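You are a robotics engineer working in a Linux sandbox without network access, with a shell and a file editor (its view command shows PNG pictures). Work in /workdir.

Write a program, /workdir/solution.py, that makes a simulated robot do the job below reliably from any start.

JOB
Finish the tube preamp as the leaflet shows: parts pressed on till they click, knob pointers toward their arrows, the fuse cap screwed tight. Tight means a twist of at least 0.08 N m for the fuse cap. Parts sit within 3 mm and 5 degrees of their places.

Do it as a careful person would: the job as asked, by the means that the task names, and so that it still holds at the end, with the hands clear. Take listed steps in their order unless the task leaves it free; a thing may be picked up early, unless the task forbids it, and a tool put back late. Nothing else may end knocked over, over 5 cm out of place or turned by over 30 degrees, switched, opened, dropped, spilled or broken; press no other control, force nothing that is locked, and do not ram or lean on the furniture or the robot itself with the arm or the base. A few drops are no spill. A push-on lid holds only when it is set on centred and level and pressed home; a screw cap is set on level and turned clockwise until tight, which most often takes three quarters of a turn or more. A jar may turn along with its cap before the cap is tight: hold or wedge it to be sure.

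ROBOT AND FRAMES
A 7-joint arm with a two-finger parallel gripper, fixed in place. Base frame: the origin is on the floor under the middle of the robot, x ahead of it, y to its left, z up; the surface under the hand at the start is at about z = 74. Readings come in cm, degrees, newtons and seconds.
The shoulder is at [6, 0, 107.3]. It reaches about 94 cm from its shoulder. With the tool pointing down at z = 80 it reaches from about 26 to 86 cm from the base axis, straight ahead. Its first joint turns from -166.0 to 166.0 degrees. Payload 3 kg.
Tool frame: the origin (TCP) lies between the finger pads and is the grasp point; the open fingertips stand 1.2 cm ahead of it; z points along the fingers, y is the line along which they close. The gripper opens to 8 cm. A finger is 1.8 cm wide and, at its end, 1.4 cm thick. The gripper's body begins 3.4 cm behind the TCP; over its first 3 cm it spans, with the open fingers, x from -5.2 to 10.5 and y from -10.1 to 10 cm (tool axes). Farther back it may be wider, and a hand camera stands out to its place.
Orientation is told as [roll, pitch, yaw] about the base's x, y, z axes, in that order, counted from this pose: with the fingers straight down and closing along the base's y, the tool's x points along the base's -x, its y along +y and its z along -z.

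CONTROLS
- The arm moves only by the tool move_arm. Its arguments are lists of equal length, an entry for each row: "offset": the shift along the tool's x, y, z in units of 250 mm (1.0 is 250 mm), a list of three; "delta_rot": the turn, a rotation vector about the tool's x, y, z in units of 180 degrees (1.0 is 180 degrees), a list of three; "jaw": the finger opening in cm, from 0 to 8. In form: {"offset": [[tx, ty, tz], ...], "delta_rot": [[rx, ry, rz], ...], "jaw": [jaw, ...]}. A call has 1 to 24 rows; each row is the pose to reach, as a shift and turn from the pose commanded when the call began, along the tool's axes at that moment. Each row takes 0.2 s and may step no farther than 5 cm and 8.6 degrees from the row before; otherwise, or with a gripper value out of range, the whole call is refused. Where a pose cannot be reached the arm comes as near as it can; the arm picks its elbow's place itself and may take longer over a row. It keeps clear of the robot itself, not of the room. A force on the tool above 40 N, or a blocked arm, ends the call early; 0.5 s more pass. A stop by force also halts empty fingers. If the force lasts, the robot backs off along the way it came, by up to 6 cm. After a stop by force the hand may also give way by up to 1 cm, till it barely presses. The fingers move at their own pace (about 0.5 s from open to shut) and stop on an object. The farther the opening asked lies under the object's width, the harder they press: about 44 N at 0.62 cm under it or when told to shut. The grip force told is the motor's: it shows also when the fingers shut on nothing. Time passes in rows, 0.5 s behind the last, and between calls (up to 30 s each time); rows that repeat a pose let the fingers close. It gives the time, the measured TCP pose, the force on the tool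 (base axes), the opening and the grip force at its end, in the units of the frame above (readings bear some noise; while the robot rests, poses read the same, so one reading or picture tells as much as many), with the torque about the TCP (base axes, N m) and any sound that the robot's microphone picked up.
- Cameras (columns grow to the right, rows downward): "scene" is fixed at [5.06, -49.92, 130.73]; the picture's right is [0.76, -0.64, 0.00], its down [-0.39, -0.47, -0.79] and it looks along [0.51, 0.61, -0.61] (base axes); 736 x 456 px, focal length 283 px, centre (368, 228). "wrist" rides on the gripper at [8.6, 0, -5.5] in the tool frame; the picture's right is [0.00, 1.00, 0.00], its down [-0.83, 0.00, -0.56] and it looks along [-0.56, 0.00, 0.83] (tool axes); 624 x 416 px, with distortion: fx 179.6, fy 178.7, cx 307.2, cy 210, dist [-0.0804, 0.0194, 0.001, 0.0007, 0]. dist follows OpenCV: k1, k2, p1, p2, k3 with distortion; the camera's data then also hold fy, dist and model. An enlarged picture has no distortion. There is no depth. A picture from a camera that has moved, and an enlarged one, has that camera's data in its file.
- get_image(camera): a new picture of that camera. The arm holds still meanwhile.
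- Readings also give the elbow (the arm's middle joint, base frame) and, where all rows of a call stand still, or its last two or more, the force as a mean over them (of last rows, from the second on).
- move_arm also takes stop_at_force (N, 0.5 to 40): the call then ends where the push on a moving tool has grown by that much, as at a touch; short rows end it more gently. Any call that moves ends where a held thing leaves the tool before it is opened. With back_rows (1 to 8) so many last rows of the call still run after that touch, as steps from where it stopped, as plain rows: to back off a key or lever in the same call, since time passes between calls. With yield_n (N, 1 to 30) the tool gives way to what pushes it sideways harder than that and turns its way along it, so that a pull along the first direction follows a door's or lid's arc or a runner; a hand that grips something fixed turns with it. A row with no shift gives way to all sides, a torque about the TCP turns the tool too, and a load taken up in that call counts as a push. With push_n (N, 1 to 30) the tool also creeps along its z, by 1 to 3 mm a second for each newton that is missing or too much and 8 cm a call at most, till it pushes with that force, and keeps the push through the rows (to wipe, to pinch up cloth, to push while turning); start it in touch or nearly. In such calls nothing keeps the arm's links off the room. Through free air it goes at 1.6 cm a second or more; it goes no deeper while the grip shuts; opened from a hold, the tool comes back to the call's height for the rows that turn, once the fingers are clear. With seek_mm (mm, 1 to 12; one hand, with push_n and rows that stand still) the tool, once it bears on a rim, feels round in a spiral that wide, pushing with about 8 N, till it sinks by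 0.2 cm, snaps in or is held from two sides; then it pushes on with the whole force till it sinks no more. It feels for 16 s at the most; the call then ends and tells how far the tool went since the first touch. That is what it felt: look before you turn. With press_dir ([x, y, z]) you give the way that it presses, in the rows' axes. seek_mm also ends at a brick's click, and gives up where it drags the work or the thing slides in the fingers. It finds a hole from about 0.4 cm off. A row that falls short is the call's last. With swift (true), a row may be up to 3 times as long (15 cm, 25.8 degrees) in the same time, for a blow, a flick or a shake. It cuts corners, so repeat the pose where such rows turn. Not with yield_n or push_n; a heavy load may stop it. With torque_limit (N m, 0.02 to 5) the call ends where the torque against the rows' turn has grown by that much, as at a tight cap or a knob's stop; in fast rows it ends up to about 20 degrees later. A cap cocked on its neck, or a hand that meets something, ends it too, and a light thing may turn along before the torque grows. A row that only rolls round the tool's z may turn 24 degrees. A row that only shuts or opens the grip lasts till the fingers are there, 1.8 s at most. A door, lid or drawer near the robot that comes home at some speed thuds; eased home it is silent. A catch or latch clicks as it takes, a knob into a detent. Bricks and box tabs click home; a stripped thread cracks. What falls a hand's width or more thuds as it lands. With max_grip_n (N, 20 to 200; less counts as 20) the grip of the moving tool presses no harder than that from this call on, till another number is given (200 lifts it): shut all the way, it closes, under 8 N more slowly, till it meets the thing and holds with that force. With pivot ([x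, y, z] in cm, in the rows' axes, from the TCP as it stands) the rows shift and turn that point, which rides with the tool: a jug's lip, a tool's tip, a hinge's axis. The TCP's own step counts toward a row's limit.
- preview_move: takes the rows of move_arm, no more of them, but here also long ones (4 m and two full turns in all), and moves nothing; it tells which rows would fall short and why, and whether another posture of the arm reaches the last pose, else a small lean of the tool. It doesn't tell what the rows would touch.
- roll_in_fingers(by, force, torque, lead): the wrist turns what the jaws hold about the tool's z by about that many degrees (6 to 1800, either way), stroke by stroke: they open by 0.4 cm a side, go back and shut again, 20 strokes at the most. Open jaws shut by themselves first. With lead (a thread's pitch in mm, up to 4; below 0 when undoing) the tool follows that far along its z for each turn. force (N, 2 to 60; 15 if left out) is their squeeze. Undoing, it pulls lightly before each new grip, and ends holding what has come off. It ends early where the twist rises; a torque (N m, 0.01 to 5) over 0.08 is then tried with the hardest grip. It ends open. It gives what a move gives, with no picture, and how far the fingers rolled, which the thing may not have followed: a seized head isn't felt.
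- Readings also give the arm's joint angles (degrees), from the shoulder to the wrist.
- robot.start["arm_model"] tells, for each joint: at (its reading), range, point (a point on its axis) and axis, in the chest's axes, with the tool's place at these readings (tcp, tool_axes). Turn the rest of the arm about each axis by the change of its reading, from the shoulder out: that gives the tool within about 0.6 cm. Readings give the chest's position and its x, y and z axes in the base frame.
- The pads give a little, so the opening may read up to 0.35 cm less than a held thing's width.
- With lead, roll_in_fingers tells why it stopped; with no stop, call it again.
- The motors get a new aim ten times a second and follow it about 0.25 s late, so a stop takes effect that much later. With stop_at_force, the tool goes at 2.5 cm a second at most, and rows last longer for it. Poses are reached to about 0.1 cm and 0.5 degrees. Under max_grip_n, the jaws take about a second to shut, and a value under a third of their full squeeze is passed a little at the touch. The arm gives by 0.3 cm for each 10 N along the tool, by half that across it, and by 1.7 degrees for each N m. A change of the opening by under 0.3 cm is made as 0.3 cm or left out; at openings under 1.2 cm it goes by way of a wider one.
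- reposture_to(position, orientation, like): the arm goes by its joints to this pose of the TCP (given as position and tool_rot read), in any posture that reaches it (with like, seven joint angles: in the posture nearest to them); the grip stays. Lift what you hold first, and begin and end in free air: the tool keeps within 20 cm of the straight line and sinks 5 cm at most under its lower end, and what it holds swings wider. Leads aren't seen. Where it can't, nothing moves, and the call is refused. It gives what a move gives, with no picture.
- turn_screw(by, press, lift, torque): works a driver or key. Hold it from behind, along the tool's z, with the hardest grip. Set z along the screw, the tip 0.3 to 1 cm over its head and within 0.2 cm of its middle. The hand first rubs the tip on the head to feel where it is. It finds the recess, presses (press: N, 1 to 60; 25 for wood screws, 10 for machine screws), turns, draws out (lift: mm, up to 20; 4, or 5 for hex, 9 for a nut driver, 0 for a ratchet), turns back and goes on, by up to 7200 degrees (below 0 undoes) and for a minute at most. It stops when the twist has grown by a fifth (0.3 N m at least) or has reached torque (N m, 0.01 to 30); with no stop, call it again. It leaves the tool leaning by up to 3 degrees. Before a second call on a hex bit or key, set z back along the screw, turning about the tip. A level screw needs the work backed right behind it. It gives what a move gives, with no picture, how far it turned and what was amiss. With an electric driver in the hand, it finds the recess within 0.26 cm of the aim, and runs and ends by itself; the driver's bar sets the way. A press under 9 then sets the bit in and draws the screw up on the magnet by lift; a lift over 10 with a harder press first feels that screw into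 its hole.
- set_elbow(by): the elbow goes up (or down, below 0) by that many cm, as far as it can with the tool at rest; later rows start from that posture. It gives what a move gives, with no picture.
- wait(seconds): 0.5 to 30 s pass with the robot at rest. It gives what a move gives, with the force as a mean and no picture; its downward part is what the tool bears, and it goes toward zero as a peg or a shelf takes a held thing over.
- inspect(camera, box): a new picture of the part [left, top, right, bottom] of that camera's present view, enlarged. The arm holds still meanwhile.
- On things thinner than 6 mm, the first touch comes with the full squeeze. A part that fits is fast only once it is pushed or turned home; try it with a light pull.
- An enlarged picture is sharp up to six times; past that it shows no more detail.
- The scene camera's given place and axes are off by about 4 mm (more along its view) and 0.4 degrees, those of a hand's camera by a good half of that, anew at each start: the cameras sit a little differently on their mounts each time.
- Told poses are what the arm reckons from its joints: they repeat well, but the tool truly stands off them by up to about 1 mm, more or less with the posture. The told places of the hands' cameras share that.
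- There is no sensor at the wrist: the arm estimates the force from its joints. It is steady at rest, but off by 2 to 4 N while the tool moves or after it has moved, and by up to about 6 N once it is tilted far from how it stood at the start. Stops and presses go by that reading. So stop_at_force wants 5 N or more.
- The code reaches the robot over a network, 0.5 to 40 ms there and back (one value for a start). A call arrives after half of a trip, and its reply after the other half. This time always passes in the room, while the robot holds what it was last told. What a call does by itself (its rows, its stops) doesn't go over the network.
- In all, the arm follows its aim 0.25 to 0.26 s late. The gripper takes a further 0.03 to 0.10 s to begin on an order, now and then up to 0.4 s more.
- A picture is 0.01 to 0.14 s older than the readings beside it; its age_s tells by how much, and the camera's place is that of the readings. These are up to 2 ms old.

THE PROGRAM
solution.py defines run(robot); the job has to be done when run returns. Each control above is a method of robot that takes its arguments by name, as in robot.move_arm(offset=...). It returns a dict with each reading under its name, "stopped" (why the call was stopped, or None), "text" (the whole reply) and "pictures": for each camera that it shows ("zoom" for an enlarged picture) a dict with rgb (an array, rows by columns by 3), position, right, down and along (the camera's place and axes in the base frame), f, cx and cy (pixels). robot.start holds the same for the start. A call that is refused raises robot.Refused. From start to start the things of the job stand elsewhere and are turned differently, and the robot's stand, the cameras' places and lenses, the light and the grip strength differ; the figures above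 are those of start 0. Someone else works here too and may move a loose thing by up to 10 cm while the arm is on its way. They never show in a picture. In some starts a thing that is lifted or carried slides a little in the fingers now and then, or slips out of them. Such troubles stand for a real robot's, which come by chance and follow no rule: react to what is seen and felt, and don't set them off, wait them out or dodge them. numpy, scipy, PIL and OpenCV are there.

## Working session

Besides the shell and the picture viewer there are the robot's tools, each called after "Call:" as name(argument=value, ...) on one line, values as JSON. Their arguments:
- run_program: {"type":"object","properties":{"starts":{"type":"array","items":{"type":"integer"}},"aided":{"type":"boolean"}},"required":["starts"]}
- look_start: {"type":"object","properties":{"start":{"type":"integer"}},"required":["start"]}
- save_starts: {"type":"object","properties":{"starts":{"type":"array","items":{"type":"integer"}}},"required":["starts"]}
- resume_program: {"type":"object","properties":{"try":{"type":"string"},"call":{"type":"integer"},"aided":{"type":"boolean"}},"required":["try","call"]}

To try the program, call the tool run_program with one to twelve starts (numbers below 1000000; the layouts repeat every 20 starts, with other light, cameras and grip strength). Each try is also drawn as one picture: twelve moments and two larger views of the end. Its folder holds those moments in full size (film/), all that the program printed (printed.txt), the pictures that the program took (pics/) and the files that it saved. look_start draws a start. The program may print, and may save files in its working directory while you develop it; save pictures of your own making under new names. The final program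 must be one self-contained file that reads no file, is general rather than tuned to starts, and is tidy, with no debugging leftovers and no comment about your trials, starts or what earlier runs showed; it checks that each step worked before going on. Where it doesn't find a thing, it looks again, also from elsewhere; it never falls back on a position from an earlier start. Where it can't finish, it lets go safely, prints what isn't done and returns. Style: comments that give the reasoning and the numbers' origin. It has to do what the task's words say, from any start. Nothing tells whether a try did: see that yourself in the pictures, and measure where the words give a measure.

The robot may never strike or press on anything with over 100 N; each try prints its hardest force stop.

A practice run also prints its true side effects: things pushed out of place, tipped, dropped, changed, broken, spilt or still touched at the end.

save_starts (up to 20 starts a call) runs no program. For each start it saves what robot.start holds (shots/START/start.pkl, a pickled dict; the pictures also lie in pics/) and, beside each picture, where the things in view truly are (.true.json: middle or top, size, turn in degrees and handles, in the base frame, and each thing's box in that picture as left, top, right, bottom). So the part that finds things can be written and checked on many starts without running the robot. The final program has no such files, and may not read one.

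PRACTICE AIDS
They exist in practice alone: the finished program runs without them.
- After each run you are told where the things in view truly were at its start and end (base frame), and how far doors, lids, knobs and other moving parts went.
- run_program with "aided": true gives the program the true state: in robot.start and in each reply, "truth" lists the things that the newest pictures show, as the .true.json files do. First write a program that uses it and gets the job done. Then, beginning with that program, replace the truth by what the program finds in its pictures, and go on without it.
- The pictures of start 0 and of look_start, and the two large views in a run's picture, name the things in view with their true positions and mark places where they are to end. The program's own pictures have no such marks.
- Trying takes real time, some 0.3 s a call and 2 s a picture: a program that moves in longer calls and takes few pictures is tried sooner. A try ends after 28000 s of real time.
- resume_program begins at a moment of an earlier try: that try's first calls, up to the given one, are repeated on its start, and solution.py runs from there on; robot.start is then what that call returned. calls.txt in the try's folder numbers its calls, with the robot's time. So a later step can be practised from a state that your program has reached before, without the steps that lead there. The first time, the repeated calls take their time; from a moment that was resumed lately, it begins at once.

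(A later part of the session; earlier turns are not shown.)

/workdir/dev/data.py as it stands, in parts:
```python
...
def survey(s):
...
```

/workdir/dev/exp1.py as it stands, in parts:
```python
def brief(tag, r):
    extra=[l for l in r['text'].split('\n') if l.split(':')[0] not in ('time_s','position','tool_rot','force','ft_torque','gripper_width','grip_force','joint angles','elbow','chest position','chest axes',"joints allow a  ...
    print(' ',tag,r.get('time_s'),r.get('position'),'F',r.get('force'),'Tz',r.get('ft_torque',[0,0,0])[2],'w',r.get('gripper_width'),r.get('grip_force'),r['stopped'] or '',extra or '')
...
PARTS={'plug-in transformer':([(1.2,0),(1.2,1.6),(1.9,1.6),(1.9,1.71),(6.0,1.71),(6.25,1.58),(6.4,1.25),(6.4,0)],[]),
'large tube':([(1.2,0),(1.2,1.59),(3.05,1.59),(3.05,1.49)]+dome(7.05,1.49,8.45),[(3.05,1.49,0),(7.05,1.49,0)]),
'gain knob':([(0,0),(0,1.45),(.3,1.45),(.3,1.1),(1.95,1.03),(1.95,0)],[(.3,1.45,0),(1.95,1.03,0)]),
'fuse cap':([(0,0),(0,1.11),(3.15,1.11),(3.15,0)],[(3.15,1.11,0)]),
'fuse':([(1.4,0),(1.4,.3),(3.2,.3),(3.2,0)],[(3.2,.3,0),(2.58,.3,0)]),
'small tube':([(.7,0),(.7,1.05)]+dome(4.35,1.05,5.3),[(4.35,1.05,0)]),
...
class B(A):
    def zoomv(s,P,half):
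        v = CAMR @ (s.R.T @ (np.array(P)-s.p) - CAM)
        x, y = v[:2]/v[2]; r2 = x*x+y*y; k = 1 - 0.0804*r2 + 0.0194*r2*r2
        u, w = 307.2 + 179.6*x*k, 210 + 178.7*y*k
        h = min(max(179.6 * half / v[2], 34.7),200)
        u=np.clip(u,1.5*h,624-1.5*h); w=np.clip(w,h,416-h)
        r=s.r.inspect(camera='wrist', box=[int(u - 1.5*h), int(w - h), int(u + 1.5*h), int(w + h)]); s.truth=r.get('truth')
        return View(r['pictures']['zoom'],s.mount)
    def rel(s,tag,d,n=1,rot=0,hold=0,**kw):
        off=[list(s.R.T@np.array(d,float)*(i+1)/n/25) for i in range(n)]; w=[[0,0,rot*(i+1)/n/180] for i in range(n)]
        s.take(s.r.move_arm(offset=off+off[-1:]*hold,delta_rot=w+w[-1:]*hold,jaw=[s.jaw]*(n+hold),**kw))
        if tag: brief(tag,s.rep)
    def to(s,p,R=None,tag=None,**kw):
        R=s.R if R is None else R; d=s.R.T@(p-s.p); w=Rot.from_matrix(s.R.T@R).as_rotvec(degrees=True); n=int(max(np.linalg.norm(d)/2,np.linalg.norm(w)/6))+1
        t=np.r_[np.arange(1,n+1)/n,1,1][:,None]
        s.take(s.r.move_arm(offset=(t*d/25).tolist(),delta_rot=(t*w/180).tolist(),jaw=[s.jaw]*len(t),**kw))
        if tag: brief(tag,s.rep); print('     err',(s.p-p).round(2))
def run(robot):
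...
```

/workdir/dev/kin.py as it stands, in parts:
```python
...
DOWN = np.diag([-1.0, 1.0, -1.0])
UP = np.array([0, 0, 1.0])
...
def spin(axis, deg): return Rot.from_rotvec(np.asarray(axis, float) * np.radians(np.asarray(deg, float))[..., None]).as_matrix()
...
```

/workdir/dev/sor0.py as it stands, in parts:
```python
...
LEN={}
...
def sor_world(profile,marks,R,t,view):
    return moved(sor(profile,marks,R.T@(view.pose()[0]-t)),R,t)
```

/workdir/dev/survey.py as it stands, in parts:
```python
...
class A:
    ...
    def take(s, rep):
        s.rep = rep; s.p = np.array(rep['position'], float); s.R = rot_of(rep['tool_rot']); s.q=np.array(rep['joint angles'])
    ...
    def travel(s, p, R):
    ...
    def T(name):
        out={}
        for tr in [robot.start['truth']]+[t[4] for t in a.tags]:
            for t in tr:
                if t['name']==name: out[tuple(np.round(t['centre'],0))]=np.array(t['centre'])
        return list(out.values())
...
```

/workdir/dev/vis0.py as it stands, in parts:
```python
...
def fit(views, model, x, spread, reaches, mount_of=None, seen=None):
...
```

```bash
cd /workdir/dev; cat survey.py exp1.py data.py mont.py
```

```text
CAM = np.array([8.6, 0, -5.5]); CAMR = np.array([[0,1.,0],[-0.826,0,-0.564],[-0.564,0,0.826]])
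class A:
    def __init__(s, robot):
        s.r = robot; s.k = Kinematics(robot.start); s.take(robot.start); s.jaw = 8.0; s.tags=[]; s.truth={}
    def take(s, rep):
        s.rep = rep; s.p = np.array(rep['position'], float); s.R = rot_of(rep['tool_rot']); s.q=np.array(rep['joint angles'])
    def rows(s, P, Rs):
        for i in range(0, len(P), 24):
            off = (P[i:i+24]-s.p) @ s.R / 25; w = Rot.from_matrix(s.R.T @ Rs[i:i+24]).as_rotvec(degrees=True)/180
            s.take(s.r.move_arm(offset=off.tolist(), delta_rot=w.tolist(), jaw=[s.jaw]*len(off)))
            if s.rep['stopped']: print('STOP', s.rep['text'])
    def travel(s, p, R):
        q, ok = s.k.inverse(p, R)
        if not ok[0]: return False
        for n in range(1, 80):
            t = np.linspace(0,1,n+1)[:,None]
            P, Rs, _, _ = s.k.forward(s.q + t*(q[0]-s.q))
            P[:,2] = np.maximum(P[:,2], min(P[0,2],P[-1,2]))
            if np.linalg.norm(np.diff(P,axis=0),axis=1).max()<4.4 and Rot.from_matrix(Rs[:-1].transpose(0,2,1)@Rs[1:]).magnitude().max()<np.radians(7.2): break
        P[-1]=p; Rs[-1]=R
        for i in range(1,n+1,20): s.rows(P[i:i+20], Rs[i:i+20])
        return True
    def camera_at(s, c, yaw, tilts=(0,10,20,30)):
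        b = s.k.bearing(np.array(c))
        for t in tilts:
            R = spin(UP,b) @ spin([0,1,0],-t) @ spin(UP,yaw) @ DOWN
            if s.travel(np.array(c)-R@CAM, R): return True
        return False
    def zoom(s, P, half, tag):
        v = CAMR @ (s.R.T @ (np.array(P)-s.p) - CAM)
        x, y = v[:2]/v[2]; r2 = x*x+y*y; k = 1 - 0.0804*r2 + 0.0194*r2*r2
        u, w = 307.2 + 179.6*x*k, 210 + 178.7*y*k
        h = min(max(179.6 * half / v[2], 34.7),200)
        u=np.clip(u,1.5*h,624-1.5*h); w=np.clip(w,h,416-h)
        s.note(s.r.inspect(camera='wrist', box=[int(u - 1.5*h), int(w - h), int(u + 1.5*h), int(w + h)]),tag)
    def note(s, r, tag):
        s.tags.append((tag, s.p, s.R, s.q, r.get('truth')))
def run(robot):
    a = A(robot)
    def T(name):
        out={}
        for tr in [robot.start['truth']]+[t[4] for t in a.tags]:
            for t in tr:
                if t['name']==name: out[tuple(np.round(t['centre'],0))]=np.array(t['centre'])
        return list(out.values())
    ch = T('preamp chassis')[0]; b = a.k.bearing(ch); sh=a.k.shoulder*[1,1,0]
    def pol(r,b,z): return sh+np.array([r*np.cos(np.radians(b)),r*np.sin(np.radians(b)),z])
    a.travel(np.r_[a.p[:2],104],a.R)
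    for db,r in [(-38,56),(-20,56),(0,56),(20,56),(38,56)]:
        a.camera_at(pol(r,b+db,112),0)
        a.note(robot.get_image(camera='wrist'),'wide')
        a.zoom(pol(r+10,b+db,75),22,'over')
    tt = np.mean(T('tube shield'),0); bt=a.k.bearing(tt); rt=np.linalg.norm((tt-sh)[:2])
    for db,dr in [(12,0),(12,-13),(-6,-13),(-6,0)]:
        if a.camera_at(pol(rt+dr,bt+db,104),0): a.zoom(pol(rt+3,bt+3,75),19,'tray')
    for P in T('small tube')[:3]:
        bp=a.k.bearing(P); rp=np.linalg.norm((P-sh)[:2])
        for db in (4,-4):
            if a.camera_at(pol(min(rp-5,74),bp+db,97),0): a.zoom(P,5,'tube')
    for P in T('tube shield')[:2]:
        bp=a.k.bearing(P); rp=np.linalg.norm((P-sh)[:2])
        if a.camera_at(pol(min(rp-8.6,72),bp,94),0): a.zoom(P,4.5,'shield')
    a.travel(np.r_[a.p[:2],97],a.R)
    rc=np.linalg.norm((ch-sh)[:2])
    for yaw in (0,80,-90,0):
        R=spin(UP,b+yaw)@DOWN
        if len([t for t in a.tags if t[0]=='chassis'])<3: ok=a.travel(np.r_[ch[:2],96]-R[:,0]*2,R)
        else: ok=a.camera_at(pol(rc-22,b,98),0)
        if ok: a.zoom(np.r_[ch[:2],78],12 if yaw==0 else 13,'chassis')
    for name in ['plug-in transformer','large tube','fuse cap','gain knob','level knob']:
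        P=T(name)[0]; bp=a.k.bearing(P); rp=np.linalg.norm((P-sh)[:2])
        if a.camera_at(pol(min(rp-8.6,72),bp,97 if P[2]>77 else 93),0):
            a.zoom(P,5.5 if P[2]>77 else 3.5,name)
            if name=='level knob':
                a.zoom(P+(T('fuse cap')[0]-T('gain knob')[0]),3.5,'fuse')
    pickle.dump((a.tags,robot.start['truth']),open('tags.pkl','wb'))
def brief(tag, r):
    extra=[l for l in r['text'].split('\n') if l.split(':')[0] not in ('time_s','position','tool_rot','force','ft_torque','gripper_width','grip_force','joint angles','elbow','chest position','chest axes',"joints allow a turn about the tool's z of")]
    print(' ',tag,r.get('time_s'),r.get('position'),'F',r.get('force'),'Tz',r.get('ft_torque',[0,0,0])[2],'w',r.get('gripper_width'),r.get('grip_force'),r['stopped'] or '',extra or '')
def dome(h,r,top): return [(h+(top-h)*np.sin(a),r*np.cos(a)) for a in np.radians([0,25,50,75])]+[(top,0)]
PARTS={'plug-in transformer':([(1.2,0),(1.2,1.6),(1.9,1.6),(1.9,1.71),(6.0,1.71),(6.25,1.58),(6.4,1.25),(6.4,0)],[]),
'large tube':([(1.2,0),(1.2,1.59),(3.05,1.59),(3.05,1.49)]+dome(7.05,1.49,8.45),[(3.05,1.49,0),(7.05,1.49,0)]),
'gain knob':([(0,0),(0,1.45),(.3,1.45),(.3,1.1),(1.95,1.03),(1.95,0)],[(.3,1.45,0),(1.95,1.03,0)]),
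'fuse cap':([(0,0),(0,1.11),(3.15,1.11),(3.15,0)],[(3.15,1.11,0)]),
'fuse':([(1.4,0),(1.4,.3),(3.2,.3),(3.2,0)],[(3.2,.3,0),(2.58,.3,0)]),
'small tube':([(.7,0),(.7,1.05)]+dome(4.35,1.05,5.3),[(4.35,1.05,0)]),
'tube shield':([(0,0),(0,1.32),(5.55,1.32),(5.8,.915),(5.8,0)],[(5.55,1.32,1),(5.8,.915,-1),(1.4,1.34,2),(4.7,1.34,2)])}
def chassis_shape():
    z=78.8; c=[]
    for x in (-10,-4,2): c+=[ring([x,0,z+1.06],1.14,1),ring([x,0,z+1.06],.64,-1)]
    for x in (-7,0): c+=[ring([x,5.3,z+1.35],1.565,0),ring([x,5.3,z+1.35],.99,-1)]
    c+=[ring([9.5,-4,z+1.8],.67,1),ring([9.5,-4,z+1.8],.32,-1,16)]
    for x in (-8.5,-.5):
        for a in np.radians(np.linspace(-135,135,13)):
            u=np.array([np.sin(a),np.cos(a),0]); c.append(line([x,-5,z]+1.68*u,[x,-5,z]+1.88*u,2,2))
    return np.vstack(c)
class B(A):
    def zoomv(s,P,half):
        v = CAMR @ (s.R.T @ (np.array(P)-s.p) - CAM)
        x, y = v[:2]/v[2]; r2 = x*x+y*y; k = 1 - 0.0804*r2 + 0.0194*r2*r2
        u, w = 307.2 + 179.6*x*k, 210 + 178.7*y*k
        h = min(max(179.6 * half / v[2], 34.7),200)
        u=np.clip(u,1.5*h,624-1.5*h); w=np.clip(w,h,416-h)
        r=s.r.inspect(camera='wrist', box=[int(u - 1.5*h), int(w - h), int(u + 1.5*h), int(w + h)]); s.truth=r.get('truth')
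        return View(r['pictures']['zoom'],s.mount)
    def rel(s,tag,d,n=1,rot=0,hold=0,**kw):
        off=[list(s.R.T@np.array(d,float)*(i+1)/n/25) for i in range(n)]; w=[[0,0,rot*(i+1)/n/180] for i in range(n)]
        s.take(s.r.move_arm(offset=off+off[-1:]*hold,delta_rot=w+w[-1:]*hold,jaw=[s.jaw]*(n+hold),**kw))
        if tag: brief(tag,s.rep)
    def to(s,p,R=None,tag=None,**kw):
        R=s.R if R is None else R; d=s.R.T@(p-s.p); w=Rot.from_matrix(s.R.T@R).as_rotvec(degrees=True); n=int(max(np.linalg.norm(d)/2,np.linalg.norm(w)/6))+1
        t=np.r_[np.arange(1,n+1)/n,1,1][:,None]
        s.take(s.r.move_arm(offset=(t*d/25).tolist(),delta_rot=(t*w/180).tolist(),jaw=[s.jaw]*len(t),**kw))
        if tag: brief(tag,s.rep); print('     err',(s.p-p).round(2))
def run(robot):
    np.set_printoptions(precision=2,suppress=True)
    a=B(robot); a.mount=np.zeros(6); T=robot.start['truth']
    get=lambda n:[t for t in T if t['name']==n]
    ch=get('preamp chassis')[0]; c=np.array(ch['centre']); b=a.k.bearing(c); V=[]
    a.travel(np.r_[a.p[:2],100],a.R)
    for yaw in (0,80,-90,0):
        R=spin(UP,b+yaw)@DOWN
        a.travel(np.r_[c[:2],94]-R[:,0]*2 if len(V)<3 else np.r_[c[:2],90]+R[:,0]*9,R); a.rel(None,[0,0,0],2); V.append(a.zoomv(c,11))
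    S=chassis_shape()
    x,sc,rms=fit(V,lambda x,v:moved(S,spin(UP,x[2]),[x[0],x[1],0]),np.r_[c[:2],ch['yaw'],np.zeros(6)],[1,1,2,.12,.12,.3,.15,.15,.15],[.3,.3,.2,.2,.1,.1,.05,.03],lambda x:x[3:9])
    print('chassis',x,sc,rms); a.mount[:]=x[3:9]; CR=spin(UP,x[2]); C0=np.r_[x[:2],0]
    fuse=np.array(get('fuse cap')[0]['centre'])+spin(UP,get('fuse cap')[0]['yaw']+90)@[-7.5,0,0]
    jobs=[('plug-in transformer',None,74.8,5.4,3.4,(-7,5.3),80.15),('large tube',None,74.8,6.3,3.0,(0,5.3),80.15),
      ('small tube',[t for t in get('small tube') if t['tilt']==0][0]['centre'],75.2,3.9,2.1,(-4,0),79.86),('tube shield',None,74.5,4.8,2.7,(-4,0),84.5),
      ('fuse',fuse,74.5,3.3,.6,(9.5,-4),80.6),('fuse cap',None,74.5,2.8,2.2,(9.5,-4),82.2),('gain knob',None,74.5,2.0,2.1,(-8.5,-5),80.6)]
    for name,P,z0,hg,w,seat,ztop in jobs:
        print(name); P=np.r_[(P if P is not None else get(name)[0]['centre'])[:2],z0]
        R=spin(UP,get('fuse cap')[0]['yaw']+90)@DOWN
        a.jaw=w+2; a.travel(np.r_[a.p[:2],95],a.R); a.travel(np.r_[P[:2],95],R); a.to(P+UP*(hg+7),R)
        v=a.zoomv(P+UP*hg*.6,4); LEN.clear()
        d,sc,rms=fit([v],lambda x,v:sor_world(*PARTS[name],np.eye(3),P+x,v),np.zeros(3),[.3,.3,.03],[.2,.15,.1,.07,.05,.03]); print('  fit',d,sc,rms); P=P+d
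        a.to(P+UP*hg,R,'down'); a.jaw=0; a.rel('grip',[0,0,0],2,max_grip_n=40); a.zoomv(a.p-UP*hg*.3,3.5); off=a.R.T@(P-a.p)
        a.to(np.r_[a.p[:2],95],R,'lift'); a.zoomv(a.p-UP*hg*.3,3.5)
        G=C0+CR@np.r_[seat,ztop]; R=spin(UP,x[2]+90)@DOWN
        a.travel(np.r_[G[:2],95],R); a.to(G+UP*1-R@off,R); a.to(G+UP*.4-R@off,R,'hover'); a.zoomv(G,3)
        a.rel('touch',[0,0,-1.2 if name not in('tube shield','fuse cap','fuse') else -6 if name=='tube shield' else -4],10,stop_at_force=6); print('   foot z',(a.p+a.R@off)[2])
        if name=='fuse cap':
            for i in range(3):
                a.rel('turn',[0,0,0],8,rot=50,push_n=5,torque_limit=0.15); print('   foot z',(a.p+a.R@off)[2],a.rep['tool_rot'])
            a.jaw=3; a.rel('open',[0,0,0],2); a.rel('back',[0,0,0],8,rot=-150)
            a.take(robot.roll_in_fingers(by=400,force=20,torque=0.12,lead=1.5)); brief('roll',a.rep)
        elif name!='fuse':
            for F in (6,12,18,25):
                a.rel(f'push{F}',[0,0,0],8,push_n=F); print('   foot z',(a.p+a.R@off)[2])
            a.zoomv(a.p-UP*hg*.3,3.5)
        a.jaw=w+1; a.rel('open',[0,0,0],3); a.to(a.p+UP*7); a.zoomv(G+UP*2,5)
        print('  truth',[(t['centre'],t['yaw'],t['tilt'],t['foot_top_z']) for t in a.truth if t['name']==name and np.linalg.norm(np.array(t['centre'][:2])-G[:2])<3],G)
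import pickle, glob, json, numpy as np
from PIL import Image
def load_pic(f):
    d=json.load(open(f[:-4]+'.json')); d={k:(np.array(v) if isinstance(v,list) else v) for k,v in d.items()}
    d['rgb']=np.array(Image.open(f).convert('RGB')); return d
def survey(s):
    d=glob.glob(f'/workdir/runs/00[789]_start{s}')[0]
    tags,t0=pickle.load(open(d+'/tags.pkl','rb'))
    fs=[f for f in sorted(glob.glob(d+'/pics/*.png')) if '/000_' not in f]
    assert len(fs)==len(tags)
    out=[]; truth={}
    for f,(tag,p,R,q,tr) in zip(fs,tags):
        pic=load_pic(f); pic.update(tag=tag,p=p,R=R,q=q,file=f); out.append(pic)
    for tr in [t0]+[t[4] for t in tags]:
        for t in tr:
            L=truth.setdefault(t['name'],[])
            if not any(np.linalg.norm(np.subtract(t['centre'],u['centre']))<0.5 for u in L): L.append(t)
    return out,truth
def start(s): return pickle.load(open(f'/workdir/shots/{s}/start.pkl','rb'))
import sys
from PIL import Image
# usage: mont.py out cols rot scale files...
out, cols, rot, sc = sys.argv[1], int(sys.argv[2]), int(sys.argv[3]), float(sys.argv[4])
ims=[Image.open(f).convert('RGB').rotate(rot, expand=True) for f in sys.argv[5:]]
ims=[i.resize((int(i.width*sc),int(i.height*sc)),Image.LANCZOS) for i in ims]
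w=max(i.width for i in ims); h=max(i.height for i in ims)
M=Image.new('RGB',(cols*w,((len(ims)+cols-1)//cols)*h))
for i,im in enumerate(ims): M.paste(im,((i%cols)*w,(i//cols)*h))
M.save(out)
```

```bash
cd /workdir; ls runs/010_start3/pics/*.png | wc -l; F=$(ls runs/010_start3/pics/*zoom.png | tail -n +5); python3 dev/mont.py /tmp/a.png 6 0 0.5 $F; echo $F | tr ' ' '\n' | xargs -n1 basename | tr '\n' ' '; sed -n 150,185p runs/010_start3/calls.txt | cut -c1-200
```

```text
46
022_zoom.png 026_zoom.png 028_zoom.png 033_zoom.png 041_zoom.png 044_zoom.png 049_zoom.png 053_zoom.png 055_zoom.png 060_zoom.png 068_zoom.png 072_zoom.png 077_zoom.png 080_zoom.png 083_zoom.png 088_zoom.png 095_zoom.png 099_zoom.png 104_zoom.png 107_zoom.png 109_zoom.png 114_zoom.png 121_zoom.png 125_zoom.png 129_zoom.png 133_zoom.png 135_zoom.png 140_zoom.png 144_zoom.png 149_zoom.png 152_zoom.png 154_zoom.png 159_zoom.png 170_zoom.png 175_zoom.png 178_zoom.png 180_zoom.png 185_zoom.png 192_zoom.png 195_zoom.png 150 213.9 s move_arm
151 214.0 s inspect
152 216.4 s move_arm
153 218.5 s move_arm
154 219.7 s move_arm
155 219.7 s inspect
156 222.2 s move_arm
157 224.4 s move_arm
158 226.5 s move_arm
159 228.7 s move_arm
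160 230.8 s move_arm
161 230.9 s inspect
162 233.1 s move_arm
163 234.8 s move_arm
164 234.8 s inspect
```

View /tmp/a.png

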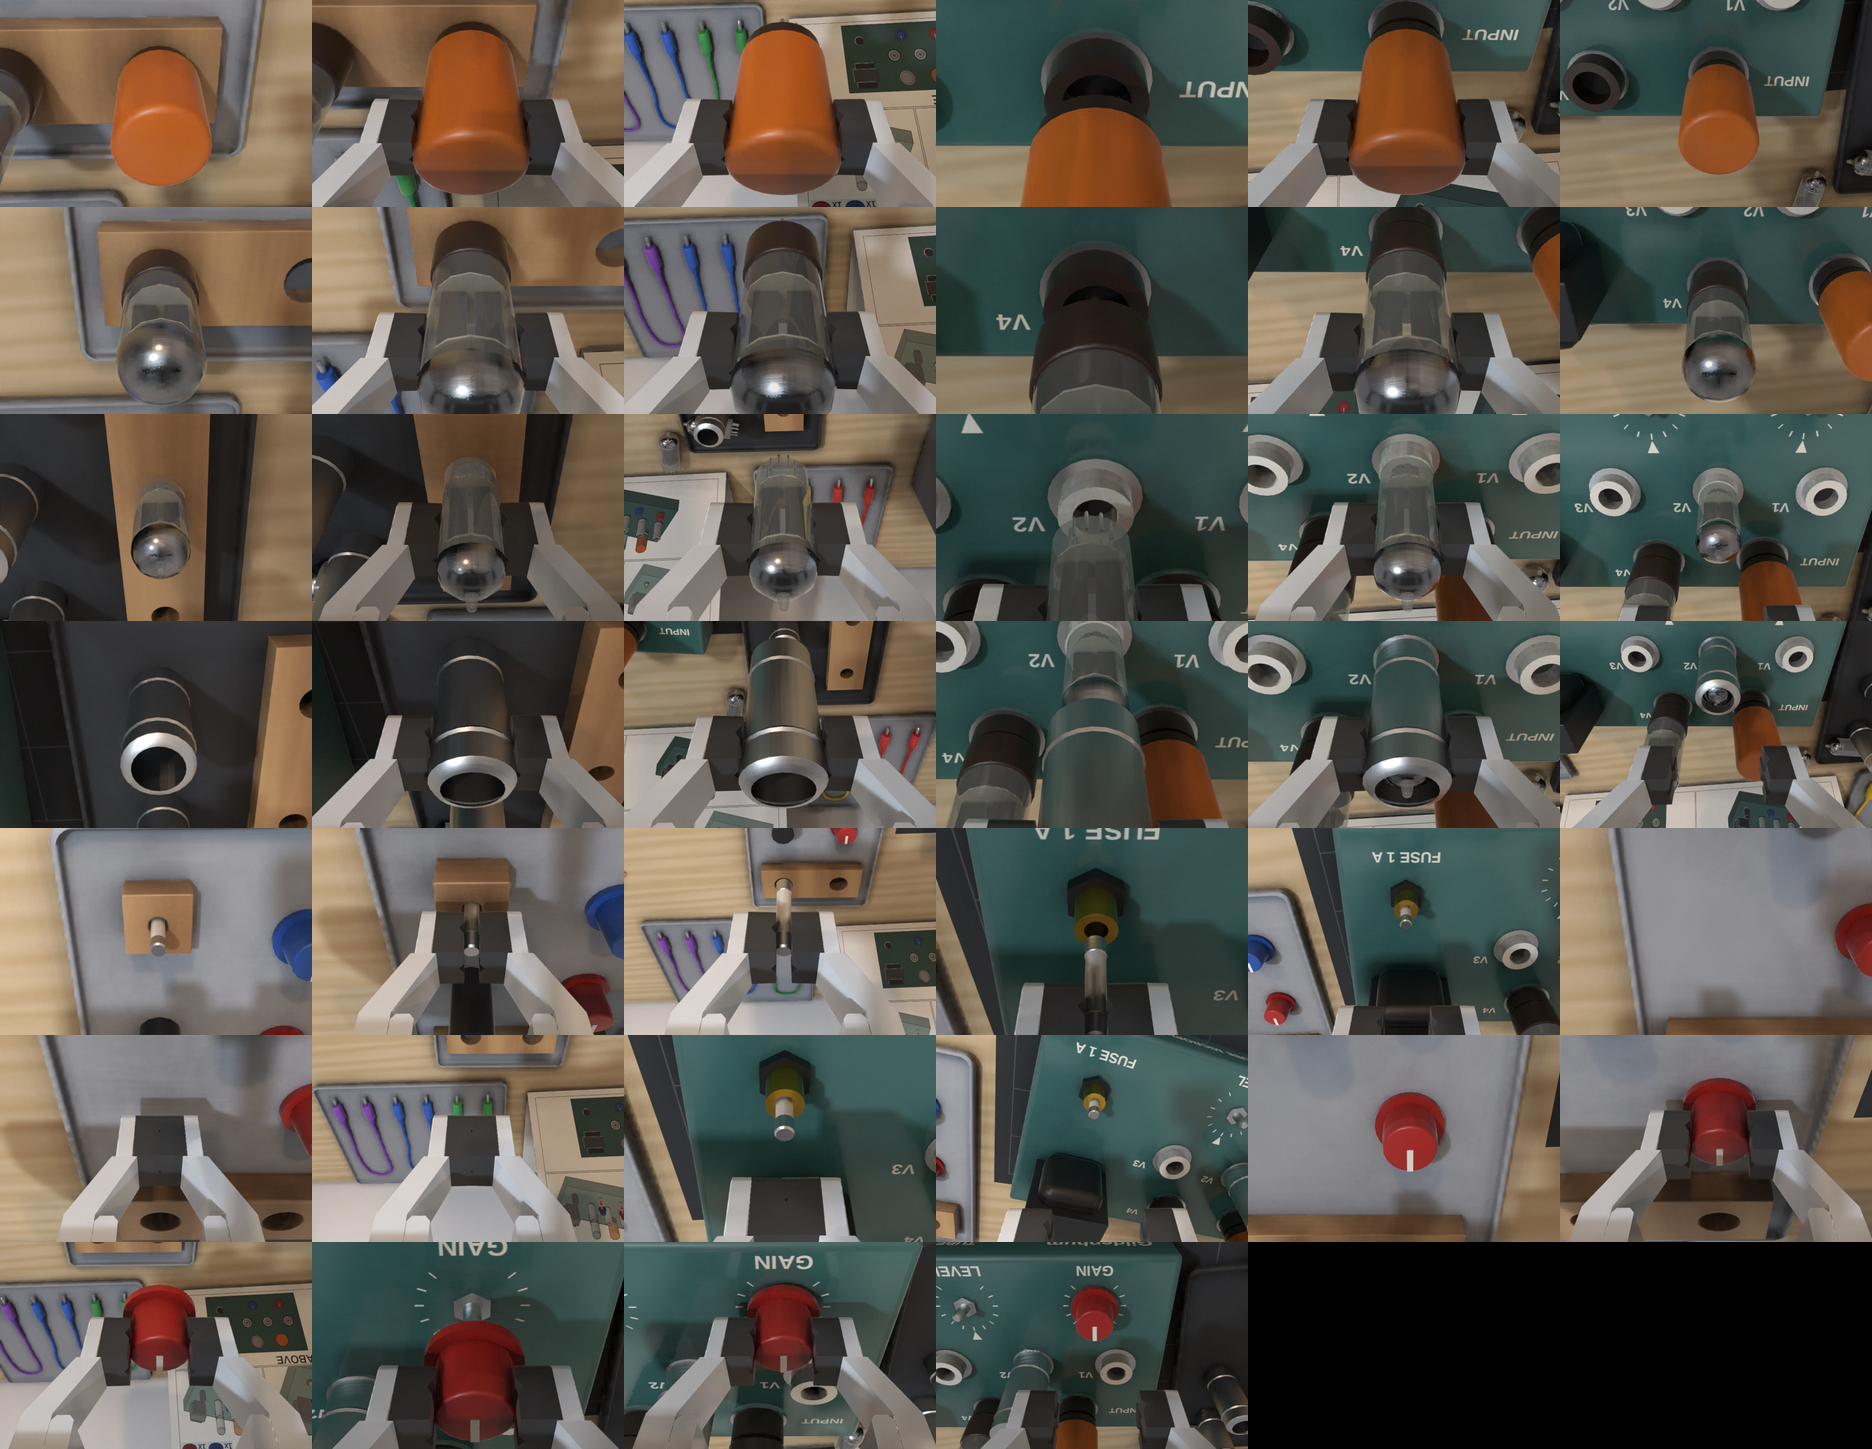

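View /workdir/runs/010_start3/film.png

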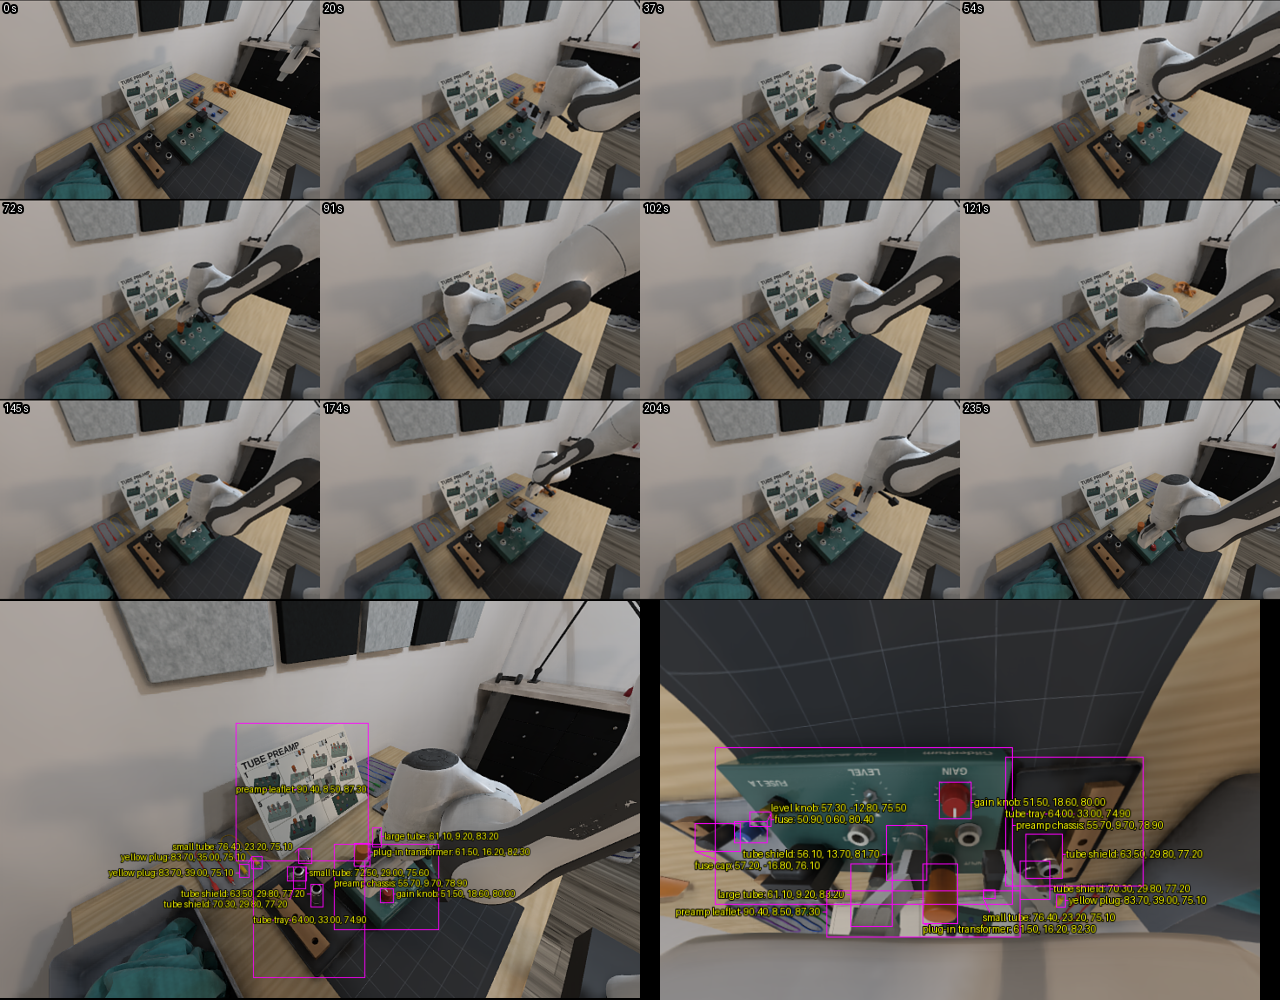

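```bash
cd /workdir
python3 - <<'E'
s=open('/workdir/dev/exp1.py').read()
head=s[:s.index("    jobs=[")]
body='''    jobs=[('plug-in transformer',None,74.8,5.4,3.4,(-7,5.3),80.15,40,0),('large tube',None,74.8,6.3,3.0,(0,5.3),80.15,-60,.25),
      ('small tube',[t for t in get('small tube') if t['tilt']==0][0]['centre'],75.2,3.9,2.1,(-4,0),79.86,50,.25),
      ('fuse',fuse,74.5,3.3,.6,(9.5,-4),80.6,0,0),('fuse cap',None,74.5,2.8,2.2,(9.5,-4),82.2,0,0),('gain knob',None,74.5,2.0,2.1,(-8.5,-5),80.6,20,0)]
    for name,P,z0,hg,w,seat,ztop,dyaw,miss in jobs:
        print(name); P=np.r_[(P if P is not None else get(name)[0]['centre'])[:2],z0]
        R=spin(UP,get('fuse cap')[0]['yaw']+90)@DOWN
        a.jaw=w+2; a.travel(np.r_[a.p[:2],95],a.R); a.travel(np.r_[P[:2],95],R); a.to(P+UP*(hg+7),R)
        v=a.zoomv(P+UP*hg*.6,12)
        if name in('fuse cap','gain knob'):
            Q=[t['centre'] for t in a.truth if t['name']==name][0]; print('  moved',np.subtract(Q[:2],P[:2])); P[:2]=Q[:2]; a.to(P+UP*(hg+7),R)
        v=a.zoomv(P+UP*hg*.6,4); LEN.clear()
        d,sc,rms=fit([v],lambda x,v:sor_world(*PARTS[name],np.eye(3),P+x,v),np.zeros(3),[.3,.3,.03],[.2,.15,.1,.07,.05,.03]); print('  fit',d,sc,rms); P=P+d
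        a.to(P+UP*hg,R); a.jaw=0; a.rel('grip',[0,0,0],2,max_grip_n=50); off=a.R.T@(P-a.p)
        a.to(np.r_[a.p[:2],95],R)
        G=C0+CR@np.r_[seat,ztop]+[0,miss,0]; R=spin(UP,x[2]+90+dyaw)@DOWN
        a.travel(np.r_[G[:2],95],R); a.to(G+UP*1-R@off,R); a.to(G+UP*.3-R@off,R); a.zoomv(G,3)
        def foot(): print('   foot',(a.p+a.R@off)-G*[1,1,0],a.rep['tool_rot'])
        if name=='fuse':
            a.rel('touch',[0,0,-4],10,stop_at_force=6); foot()
        elif name=='fuse cap':
            a.rel('push',[0,0,0],15,push_n=6); foot(); a.zoomv(G,3)
            for i in range(3):
                a.take(robot.roll_in_fingers(by=400,force=20,torque=0.12,lead=1.0)); brief('roll',a.rep); foot(); a.zoomv(G,3); print([t for t in a.truth if t['name']==name])
                if 'twist' in a.rep['text'] or 'tight' in a.rep['text']: break
        else:
            if miss: a.rel('seek',[0,0,0],5,push_n=10,seek_mm=4); foot()
            for F in (8,14,18,22,26,30):
                a.rel(f'push{F}',[0,0,0],8,push_n=F); foot()
                if 'snap' in a.rep['text']: break
            else:
                for i in range(3):
                    a.rel('more',[0,0,-.4*(i+1)],4,hold=3); foot()
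                    if 'snap' in a.rep['text']: break
        a.jaw=w+1; a.rel('open',[0,0,0],3); a.to(a.p+UP*7); a.zoomv(G+UP*2,5)
        print('  truth',[(t['centre'],t['yaw'],t['tilt'],t['foot_top_z']) for t in a.truth if t['name']==name and np.linalg.norm(np.array(t['centre'][:2])-G[:2])<3],G)
'''
open('/workdir/dev/exp2.py','w').write(head+body)
sv=open('/workdir/dev/survey.py').read(); sv=sv[:sv.index('def run(robot)')]
open('/workdir/solution.py','w').write(''.join(open('/workdir/dev/'+f).read() for f in ['kin.py','vis0.py','sor0.py'])+sv+head+body)
E
```

```text
(no output)
```

Call:
run_program(starts=[3], aided=true)

```text
start 3: the program ran to its end; ended at 311 s after 142 calls; force stops 3, the hardest at 44 N; side effects: none; picture: runs/011_start3/film.png
truly, at the start (base frame, cm): preamp chassis middle [55.7, 9.7, 78.9], turned -95.0 degrees; small tube middle [72.5, 29.0, 75.5], turned 170.0 degrees; small tube middle [63.5, 36.5, 77.8], turned -90.0 degrees; small tube middle [76.4, 23.2, 75.1], turned -101.0 degrees; tube shield middle [56.5, 29.8, 77.2], turned -90.0 degrees; tube shield middle [63.5, 29.8, 77.2], turned -90.0 degrees; tube shield middle [70.3, 29.8, 77.2], turned -89.0 degrees; large tube middle [71.6, -19.9, 78.9], turned -92.0 degrees; plug-in transformer middle [71.8, -13.3, 77.9], turned -92.0 degrees; gain knob middle [64.3, -13.1, 75.5], turned -92.0 degrees; level knob middle [57.3, -12.9, 75.5], turned -92.0 degrees; fuse cap middle [63.1, -19.6, 76.1], turned -92.0 degrees; fittings tray middle [64.2, -16.2, 74.9], turned -92.0 degrees
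truly, at the end (base frame, cm): preamp chassis middle [55.7, 9.7, 78.9], turned -95.0 degrees; small tube middle [72.5, 29.0, 75.5], turned 170.0 degrees; small tube middle [56.8, 13.6, 82.5], turned -47.0 degrees; small tube middle [76.4, 23.2, 75.1], turned -101.0 degrees; tube shield middle [56.5, 29.8, 77.2], turned -90.0 degrees; tube shield middle [63.5, 29.8, 77.2], turned -90.0 degrees; tube shield middle [70.3, 29.8, 77.2], turned -89.0 degrees; large tube middle [61.1, 9.2, 83.2], turned -155.0 degrees; plug-in transformer middle [57.7, 17.1, 80.8], turned 107.0 degrees; gain knob middle [51.5, 18.6, 80.0], turned -74.0 degrees; level knob middle [57.3, -12.9, 75.5], turned -92.0 degrees; fuse cap middle [50.8, 0.6, 80.9], turned 177.0 degrees; tube tray middle [64.0, 33.0, 74.9], turned -90.0 degrees; yellow plug middle [83.7, 35.0, 75.1], turned -90.0 degrees; yellow plug middle [83.7, 39.0, 75.1], turned -90.0 degrees; preamp leaflet middle [90.4, 8.5, 87.3], turned -88.0 degrees
2, -45.7]
[{'name': 'fuse cap', 'centre': [50.9, 0.6, 81.1], 'size': [2.3, 2.3, 3.2], 'yaw': -127.0, 'tilt': 0, 'foot_top_z': [79.5, 82.7]}]
  roll 242.7 [50.81, 0.68, 82.98] F [-0.5, -0.5, 0.5] Tz 0.02 w 3.52 0.0  ['mean force: [-0.84, -0.22, 0.67]', 'stops so far: 3, the hardest at 44 N', 'fingers rolled: 400.0', 'strokes: 4']
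   foot [-0.02  0.08 80.13] [0.3, 0.2, -86.1]
[{'name': 'fuse cap', 'centre': [50.8, 0.6, 81.0], 'size': [2.3, 2.3, 3.2], 'yaw': -166.0, 'tilt': 0, 'foot_top_z': [79.4, 82.6]}]
  roll 277.5 [50.85, 0.61, 82.81] F [0.8, 1.6, 0.7] Tz 0.01 w 3.51 0.0 the twist at the wrist rose to the torque asked for ['mean force: [0.94, 1.64, 0.81]', 'stops so far: 3, the hardest at 44 N', 'fingers rolled: 357.0', 'strokes: 4', 'stopped: the twist at the wrist rose to the torque asked for']
   foot [ 0.03 -0.03 79.96] [0.2, -0.5, -48.6]
[{'name': 'fuse cap', 'centre': [50.8, 0.6, 80.9], 'size': [2.3, 2.3, 3.2], 'yaw': 177.0, 'tilt': 0, 'foot_top_z': [79.3, 82.5]}]
  open 278.7 [50.85, 0.61, 82.81] F [0.9, 1.7, 0.8] Tz 0.01 w 3.21 0.1  ['mean force: [0.86, 1.66, 0.84]', 'stops so far: 3, the hardest at 44 N']
  truth [([50.8, 0.6, 80.9], 177.0, 0, [79.3, 82.5])] [50.82  0.62 82.2 ]
gain knob
  moved [0. 0.]
  fit [-0.04  0.07 -0.04] 0.7725526260554614 0.7817422214808168
  grip 289.8 [64.25, -13.06, 76.45] F [-1.7, -1.7, -0.7] Tz 0.02 w 2.07 36.8  ['mean force: [-1.68, -1.61, -0.58]', 'stops so far: 3, the hardest at 44 N']
  push8 300.8 [51.43, 18.63, 81.15] F [-1.8, 0.2, 1.4] Tz 0.12 w 2.07 36.6  ['mean force: [-0.84, -0.12, 0.76]', 'stops so far: 3, the hardest at 44 N']
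   foot [-0.06  0.01 79.16] [-0.3, 0.0, 15.0]
  push14 302.9 [51.52, 18.67, 81.07] F [-2.7, 1.1, 13.9] Tz 0.02 w 2.07 37.1  ['mean force: [-3.09, 0.17, 12.79]', 'stops so far: 3, the hardest at 44 N']
   foot [ 0.04  0.05 79.08] [-0.2, -0.2, 15.0]
  push18 305.1 [51.52, 18.67, 81.05] F [-4.4, 0.3, 18.5] Tz 0.02 w 2.07 37.1  ['mean force: [-4.27, 0.4, 17.84]', 'stops so far: 3, the hardest at 44 N']
   foot [ 0.04  0.05 79.06] [-0.2, -0.2, 15.0]
  push22 307.2 [51.49, 18.65, 80.95] F [-5.7, -0.3, 20.9] Tz 0.08 w 2.07 36.7  ['mean force: [-5.48, -0.13, 20.36]', 'heard: snap', 'stops so far: 3, the hardest at 44 N']
   foot [ 0.01  0.03 78.96] [-0.1, -0.3, 15.0]
  open 309.0 [51.49, 18.64, 80.95] F [-0.1, 1.0, -0.4] Tz 0.09 w 3.07 0.0  ['mean force: [-0.1, 0.96, -0.32]', 'stops so far: 3, the hardest at 44 N']
  truth [([51.5, 18.6, 80.0], -74.0, 0, [79.0, 81.0])] [51.49 18.64 80.6 ]
```

```bash
cd /workdir; sed "s/'stops so far[^']*'//; s/'mean force[^']*',\? \?//" runs/011_start3/printed.txt | cut -c1-330 | head -90; F=$(ls runs/011_start3/pics/*zoom.png | tail -n +5); python3 dev/mont.py /tmp/a.png 6 0 0.45 $F
```

```text
chassis [ 55.68   9.71 -95.3   -0.09  -0.02  -0.12   0.2   -0.07  -0.19] 0.7874885237909808 0.4012329544448707
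plug-in transformer
  fit [-0.07  0.04  0.02] 0.7383079724602101 0.6461477527127143
  grip 29.4 [71.77, -13.27, 80.24] F [-2.2, 0.9, 1.4] Tz 0.19 w 3.38 36.9  []
  push8 39.4 [61.72, 16.17, 85.56] F [-1.7, 0.6, 6.8] Tz 0.1 w 3.38 36.8  []
   foot [ 0.09 -0.03 80.14] [-0.1, -0.1, 34.8]
  push14 41.5 [61.72, 16.18, 85.56] F [-3.9, 0.1, 13.1] Tz 0.09 w 3.38 37.3  []
   foot [ 0.09 -0.03 80.14] [-0.2, -0.1, 34.8]
  push18 43.7 [61.73, 16.18, 85.56] F [-5.5, -0.5, 17.3] Tz 0.07 w 3.38 36.9  []
   foot [ 0.1  -0.03 80.14] [-0.2, -0.1, 34.8]
  push22 45.8 [61.74, 16.18, 85.56] F [-6.4, -0.6, 19.6] Tz 0.09 w 3.38 37.1  []
   foot [ 0.11 -0.03 80.14] [-0.2, -0.1, 34.9]
  push26 48.0 [61.76, 16.18, 85.56] F [-7.9, -1.2, 23.6] Tz 0.1 w 3.38 36.6  []
   foot [ 0.13 -0.02 80.14] [-0.1, -0.1, 34.9]
  push30 50.1 [61.79, 16.26, 85.57] F [-4.7, -1.4, 26.1] Tz 0.1 w 3.38 37.1  []
   foot [ 0.18  0.07 80.15] [-0.2, -0.4, 34.9]
  more 52.1 [61.86, 16.27, 85.57] F [-8.7, -1.9, 33.8] Tz 0.12 w 3.38 36.9  []
   foot [ 0.25  0.08 80.15] [-0.2, -0.4, 34.9]
  more 53.2 [61.98, 16.44, 85.45] F [-2.9, 0.7, 4.0] Tz 0.01 w 3.38 36.9 stopped in row 3: the force on the tool passed its limit at 40 N (the readings are from after the stop); the commanded pose is now the measured one [, 'stopped in row 3: the force on the tool passed its limit at 40 N (the readings are from after the stop); 
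   foot [ 0.38  0.27 80.03] [-0.1, -0.6, 34.9]
  more 55.1 [62.07, 16.44, 85.46] F [-9.7, -2.3, 27.0] Tz -0.01 w 3.38 36.9  []
   foot [ 0.48  0.27 80.04] [-0.1, -0.7, 34.9]
  open 57.2 [62.05, 16.42, 85.45] F [-0.9, -0.1, 1.0] Tz 0.02 w 4.38 0.1  []
  truth [] [61.61 16.19 80.15]
large tube
  fit [-0.04  0.03 -0.01] 0.6613158556553694 0.822815772116384
  grip 66.9 [71.56, -19.92, 81.11] F [-0.5, -0.2, 1.3] Tz 0.0 w 2.88 36.7  []
  seek 79.7 [61.04, 9.19, 85.53] F [0.2, -0.8, -1.5] Tz -0.08 w 2.88 37.0 stopped in row 5: it sank and bears again, or is held from two sides; the commanded pose is now the measured one ['the tool went since the first touch: [0.01, -0.3, -0.95]', , 'stopped in row 5: it sank and bears again, or is held from two sides; the comma
   foot [ 0.16 -0.25 79.21] [0.6, -0.2, -65.6]
  push8 81.9 [61.08, 9.22, 85.51] F [-2.1, -0.3, 7.6] Tz -0.08 w 2.88 37.2  []
   foot [ 0.19 -0.22 79.19] [0.5, -0.2, -65.6]
  push14 84.0 [61.08, 9.21, 85.49] F [-4.6, 0.4, 13.5] Tz -0.05 w 2.88 36.8  []
   foot [ 0.21 -0.22 79.17] [0.7, -0.2, -65.5]
  push18 86.2 [61.07, 9.23, 85.4] F [-6.2, 0.6, 16.1] Tz -0.12 w 2.88 36.7  ['heard: snap', ]
   foot [ 0.17 -0.22 79.08] [0.4, -0.2, -65.6]
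  open 87.9 [61.07, 9.23, 85.4] F [-0.3, 1.1, 0.6] Tz -0.09 w 3.98 0.2  []
  truth [([61.1, 9.2, 83.2], -155.0, 0, [79.1, 87.4])] [60.96  9.47 80.15]
small tube
  fit [-0.04  0.   -0.  ] 0.6173399391260617 0.7506511908580096
  grip 97.8 [63.43, 36.52, 79.1] F [0.8, 0.3, 1.9] Tz 0.19 w 2.02 37.4  []
  seek 122.8 [56.31, 13.71, 83.85] F [-2.0, 5.1, 9.4] Tz 0.21 w 2.02 37.3  ['the tool went since the first touch: [0.19, -0.17, 0.0]', ]
   foot [ 0.33 -0.29 79.95] [-1.1, 0.1, 41.2]
  push8 125.0 [56.31, 13.63, 83.89] F [-1.5, 3.6, 7.0] Tz 0.19 w 2.02 37.4  []
   foot [ 0.31 -0.36 79.99] [-0.8, 0.1, 41.0]
  push14 127.1 [56.39, 13.59, 83.78] F [-4.0, 2.6, 14.0] Tz 0.11 w 2.02 37.3  []
   foot [ 0.45 -0.42 79.88] [-1.6, -0.3, 40.9]
  push18 129.3 [56.42, 13.6, 83.75] F [-3.7, 0.9, 17.7] Tz 0.0 w 2.02 37.3  []
   foot [ 0.5  -0.41 79.85] [-1.8, -0.5, 40.7]
  push22 131.4 [56.44, 13.61, 83.75] F [-5.0, 0.5, 21.8] Tz 0.01 w 2.02 36.9  []
   foot [ 0.53 -0.4  79.85] [-1.9, -0.6, 40.6]
  push26 133.6 [56.44, 13.61, 83.75] F [-6.1, 0.5, 26.1] Tz -0.02 w 2.02 36.9  []
   foot [ 0.53 -0.4  79.85] [-1.9, -0.7, 40.7]
  push30 135.7 [56.46, 13.64, 83.75] F [-10.5, 0.7, 33.2] Tz 0.01 w 2.02 36.7  []
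   foot [ 0.56 -0.36 79.85] [-1.9, -0.8, 40.5]
  more 137.1 [56.57, 13.67, 83.74] F [-2.2, -0.2, 5.4] Tz -0.1 w 2.02 36.5 stopped in row 5: the force on the tool passed its limit at 41 N (the readings are from after the stop); the commanded pose is now the measured one [, 'stopped in row 5: the force on the tool passed its limit at 41 N (the readings are from after the stop)
   foot [ 0.68 -0.33 79.84] [-2.0, -0.9, 40.4]
  more 139.0 [56.64, 13.67, 83.75] F [-4.4, -1.6, 19.7] Tz -0.07 w 2.02 37.0  []
   foot [ 0.77 -0.33 79.85] [-2.1, -1.2, 40.4]
  more 140.3 [56.75, 13.68, 83.72] F [-0.6, 0.4, 0.9] Tz 0.0 w 2.03 37.1 stopped in row 4: the force on the tool passed its limit at 44 N (the readings are from after the stop); the commanded pose is now the measured one [, 'stopped in row 4: the force on the tool passed its limit at 44 N (the readings are from after the stop); 
   foot [ 0.9  -0.33 79.82] [-2.5, -1.4, 40.2]
  open 141.7 [56.76, 13.68, 83.72] F [-1.2, 0.8, -0.4] Tz 0.0 w 3.13 0.0  []
  truth [([56.9, 13.6, 82.5], -47.0, 0, [79.8, 85.1])] [56.05 13.95 79.86]
fuse
  fit [-0.11 -0.07 -0.01] 0.6140413700548145 1.0234447229882129
  grip 152.3 [55.44, -19.43, 77.75] F [-1.4, 0.3, 2.1] Tz 0.24 w 0.51 37.2  []
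  touch 162.3 [50.75, 0.56, 82.04] F [-2.9, 0.7, 0.5] Tz 0.01 w 0.51 36.5 stopped in row 7: the force on the tool changed by as much as was asked; the commanded pose now lies on the row's line, as far along as the tool got [, "stopped in row 7: the force on the tool changed by as much as was asked; the commanded pose now lies on
   foot [-0.02 -0.02 78.78] [0.2, 0.0, -5.4]
  open 163.7 [50.75, 0.56, 82.04] F [-3.0, 0.7, 0.3] Tz 0.01 w 1.61 0.1  []
  truth [([50.9, 0.6, 80.4], -95.0, 0, [78.8, 82.0])] [50.82  0.62 80.6 ]
fuse cap
  moved [0. 0.]
  fit [-0.05 -0.01 -0.05] 0.736937580193999 0.9825324138041933
  grip 174.5 [63.05, -19.59, 77.3] F [-1.9, -0.3, 0.8] Tz 0.1 w 2.22 36.8  []
  push 185.9 [50.84, 0.64, 83.21] F [-1.7, -0.1, -0.1] Tz 0.18 w 2.2 37.2  []
   foot [ 0.01  0.   80.36] [0.0, 0.0, -5.5]
  roll 213.3 [50.83, 0.62, 83.13] F [-0.1, 0.6, 0.8] Tz 0.0 w 3.53 0.0  [, 'fingers rolled: 400.0', 'strokes: 4']
   foot [ 0.   -0.01 80.28] [0.2, -0.2, -45.7]
[{'name': 'fuse cap', 'centre': [50.9, 0.6, 81.1], 'size': [2.3, 2.3, 3.2], 'yaw': -127.0, 'tilt': 0, 'foot_top_z': [79.5, 82.7]}]
  roll 242.7 [50.81, 0.68, 82.98] F [-0.5, -0.5, 0.5] Tz 0.02 w 3.52 0.0  [, 'fingers rolled: 400.0', 'strokes: 4']
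   foot [-0.02  0.08 80.13] [0.3, 0.2, -86.1]
[{'name': 'fuse cap', 'centre': [50.8, 0.6, 81.0], 'size': [2.3, 2.3, 3.2], 'yaw': -166.0, 'tilt': 0, 'foot_top_z': [79.4, 82.6]}]
  roll 277.5 [50.85, 0.61, 82.81] F [0.8, 1.6, 0.7] Tz 0.01 w 3.51 0.0 the twist at the wrist rose to the torque asked for [, 'fingers rolled: 357.0', 'strokes: 4', 'stopped: the twist at the wrist rose to the torque asked for']
   foot [ 0.03 -0.03 79.96] [0.2, -0.5, -48.6]
[{'name': 'fuse cap', 'centre': [50.8, 0.6, 80.9], 'size': [2.3, 2.3, 3.2], 'yaw': 177.0, 'tilt': 0, 'foot_top_z': [79.3, 82.5]}]
  open 278.7 [50.85, 0.61, 82.81] F [0.9, 1.7, 0.8] Tz 0.01 w 3.21 0.1  []
  truth [([50.8, 0.6, 80.9], 177.0, 0, [79.3, 82.5])] [50.82  0.62 82.2 ]
gain knob
  moved [0. 0.]
  fit [-0.04  0.07 -0.04] 0.7725526260554614 0.7817422214808168
  grip 289.8 [64.25, -13.06, 76.45] F [-1.7, -1.7, -0.7] Tz 0.02 w 2.07 36.8  []
```

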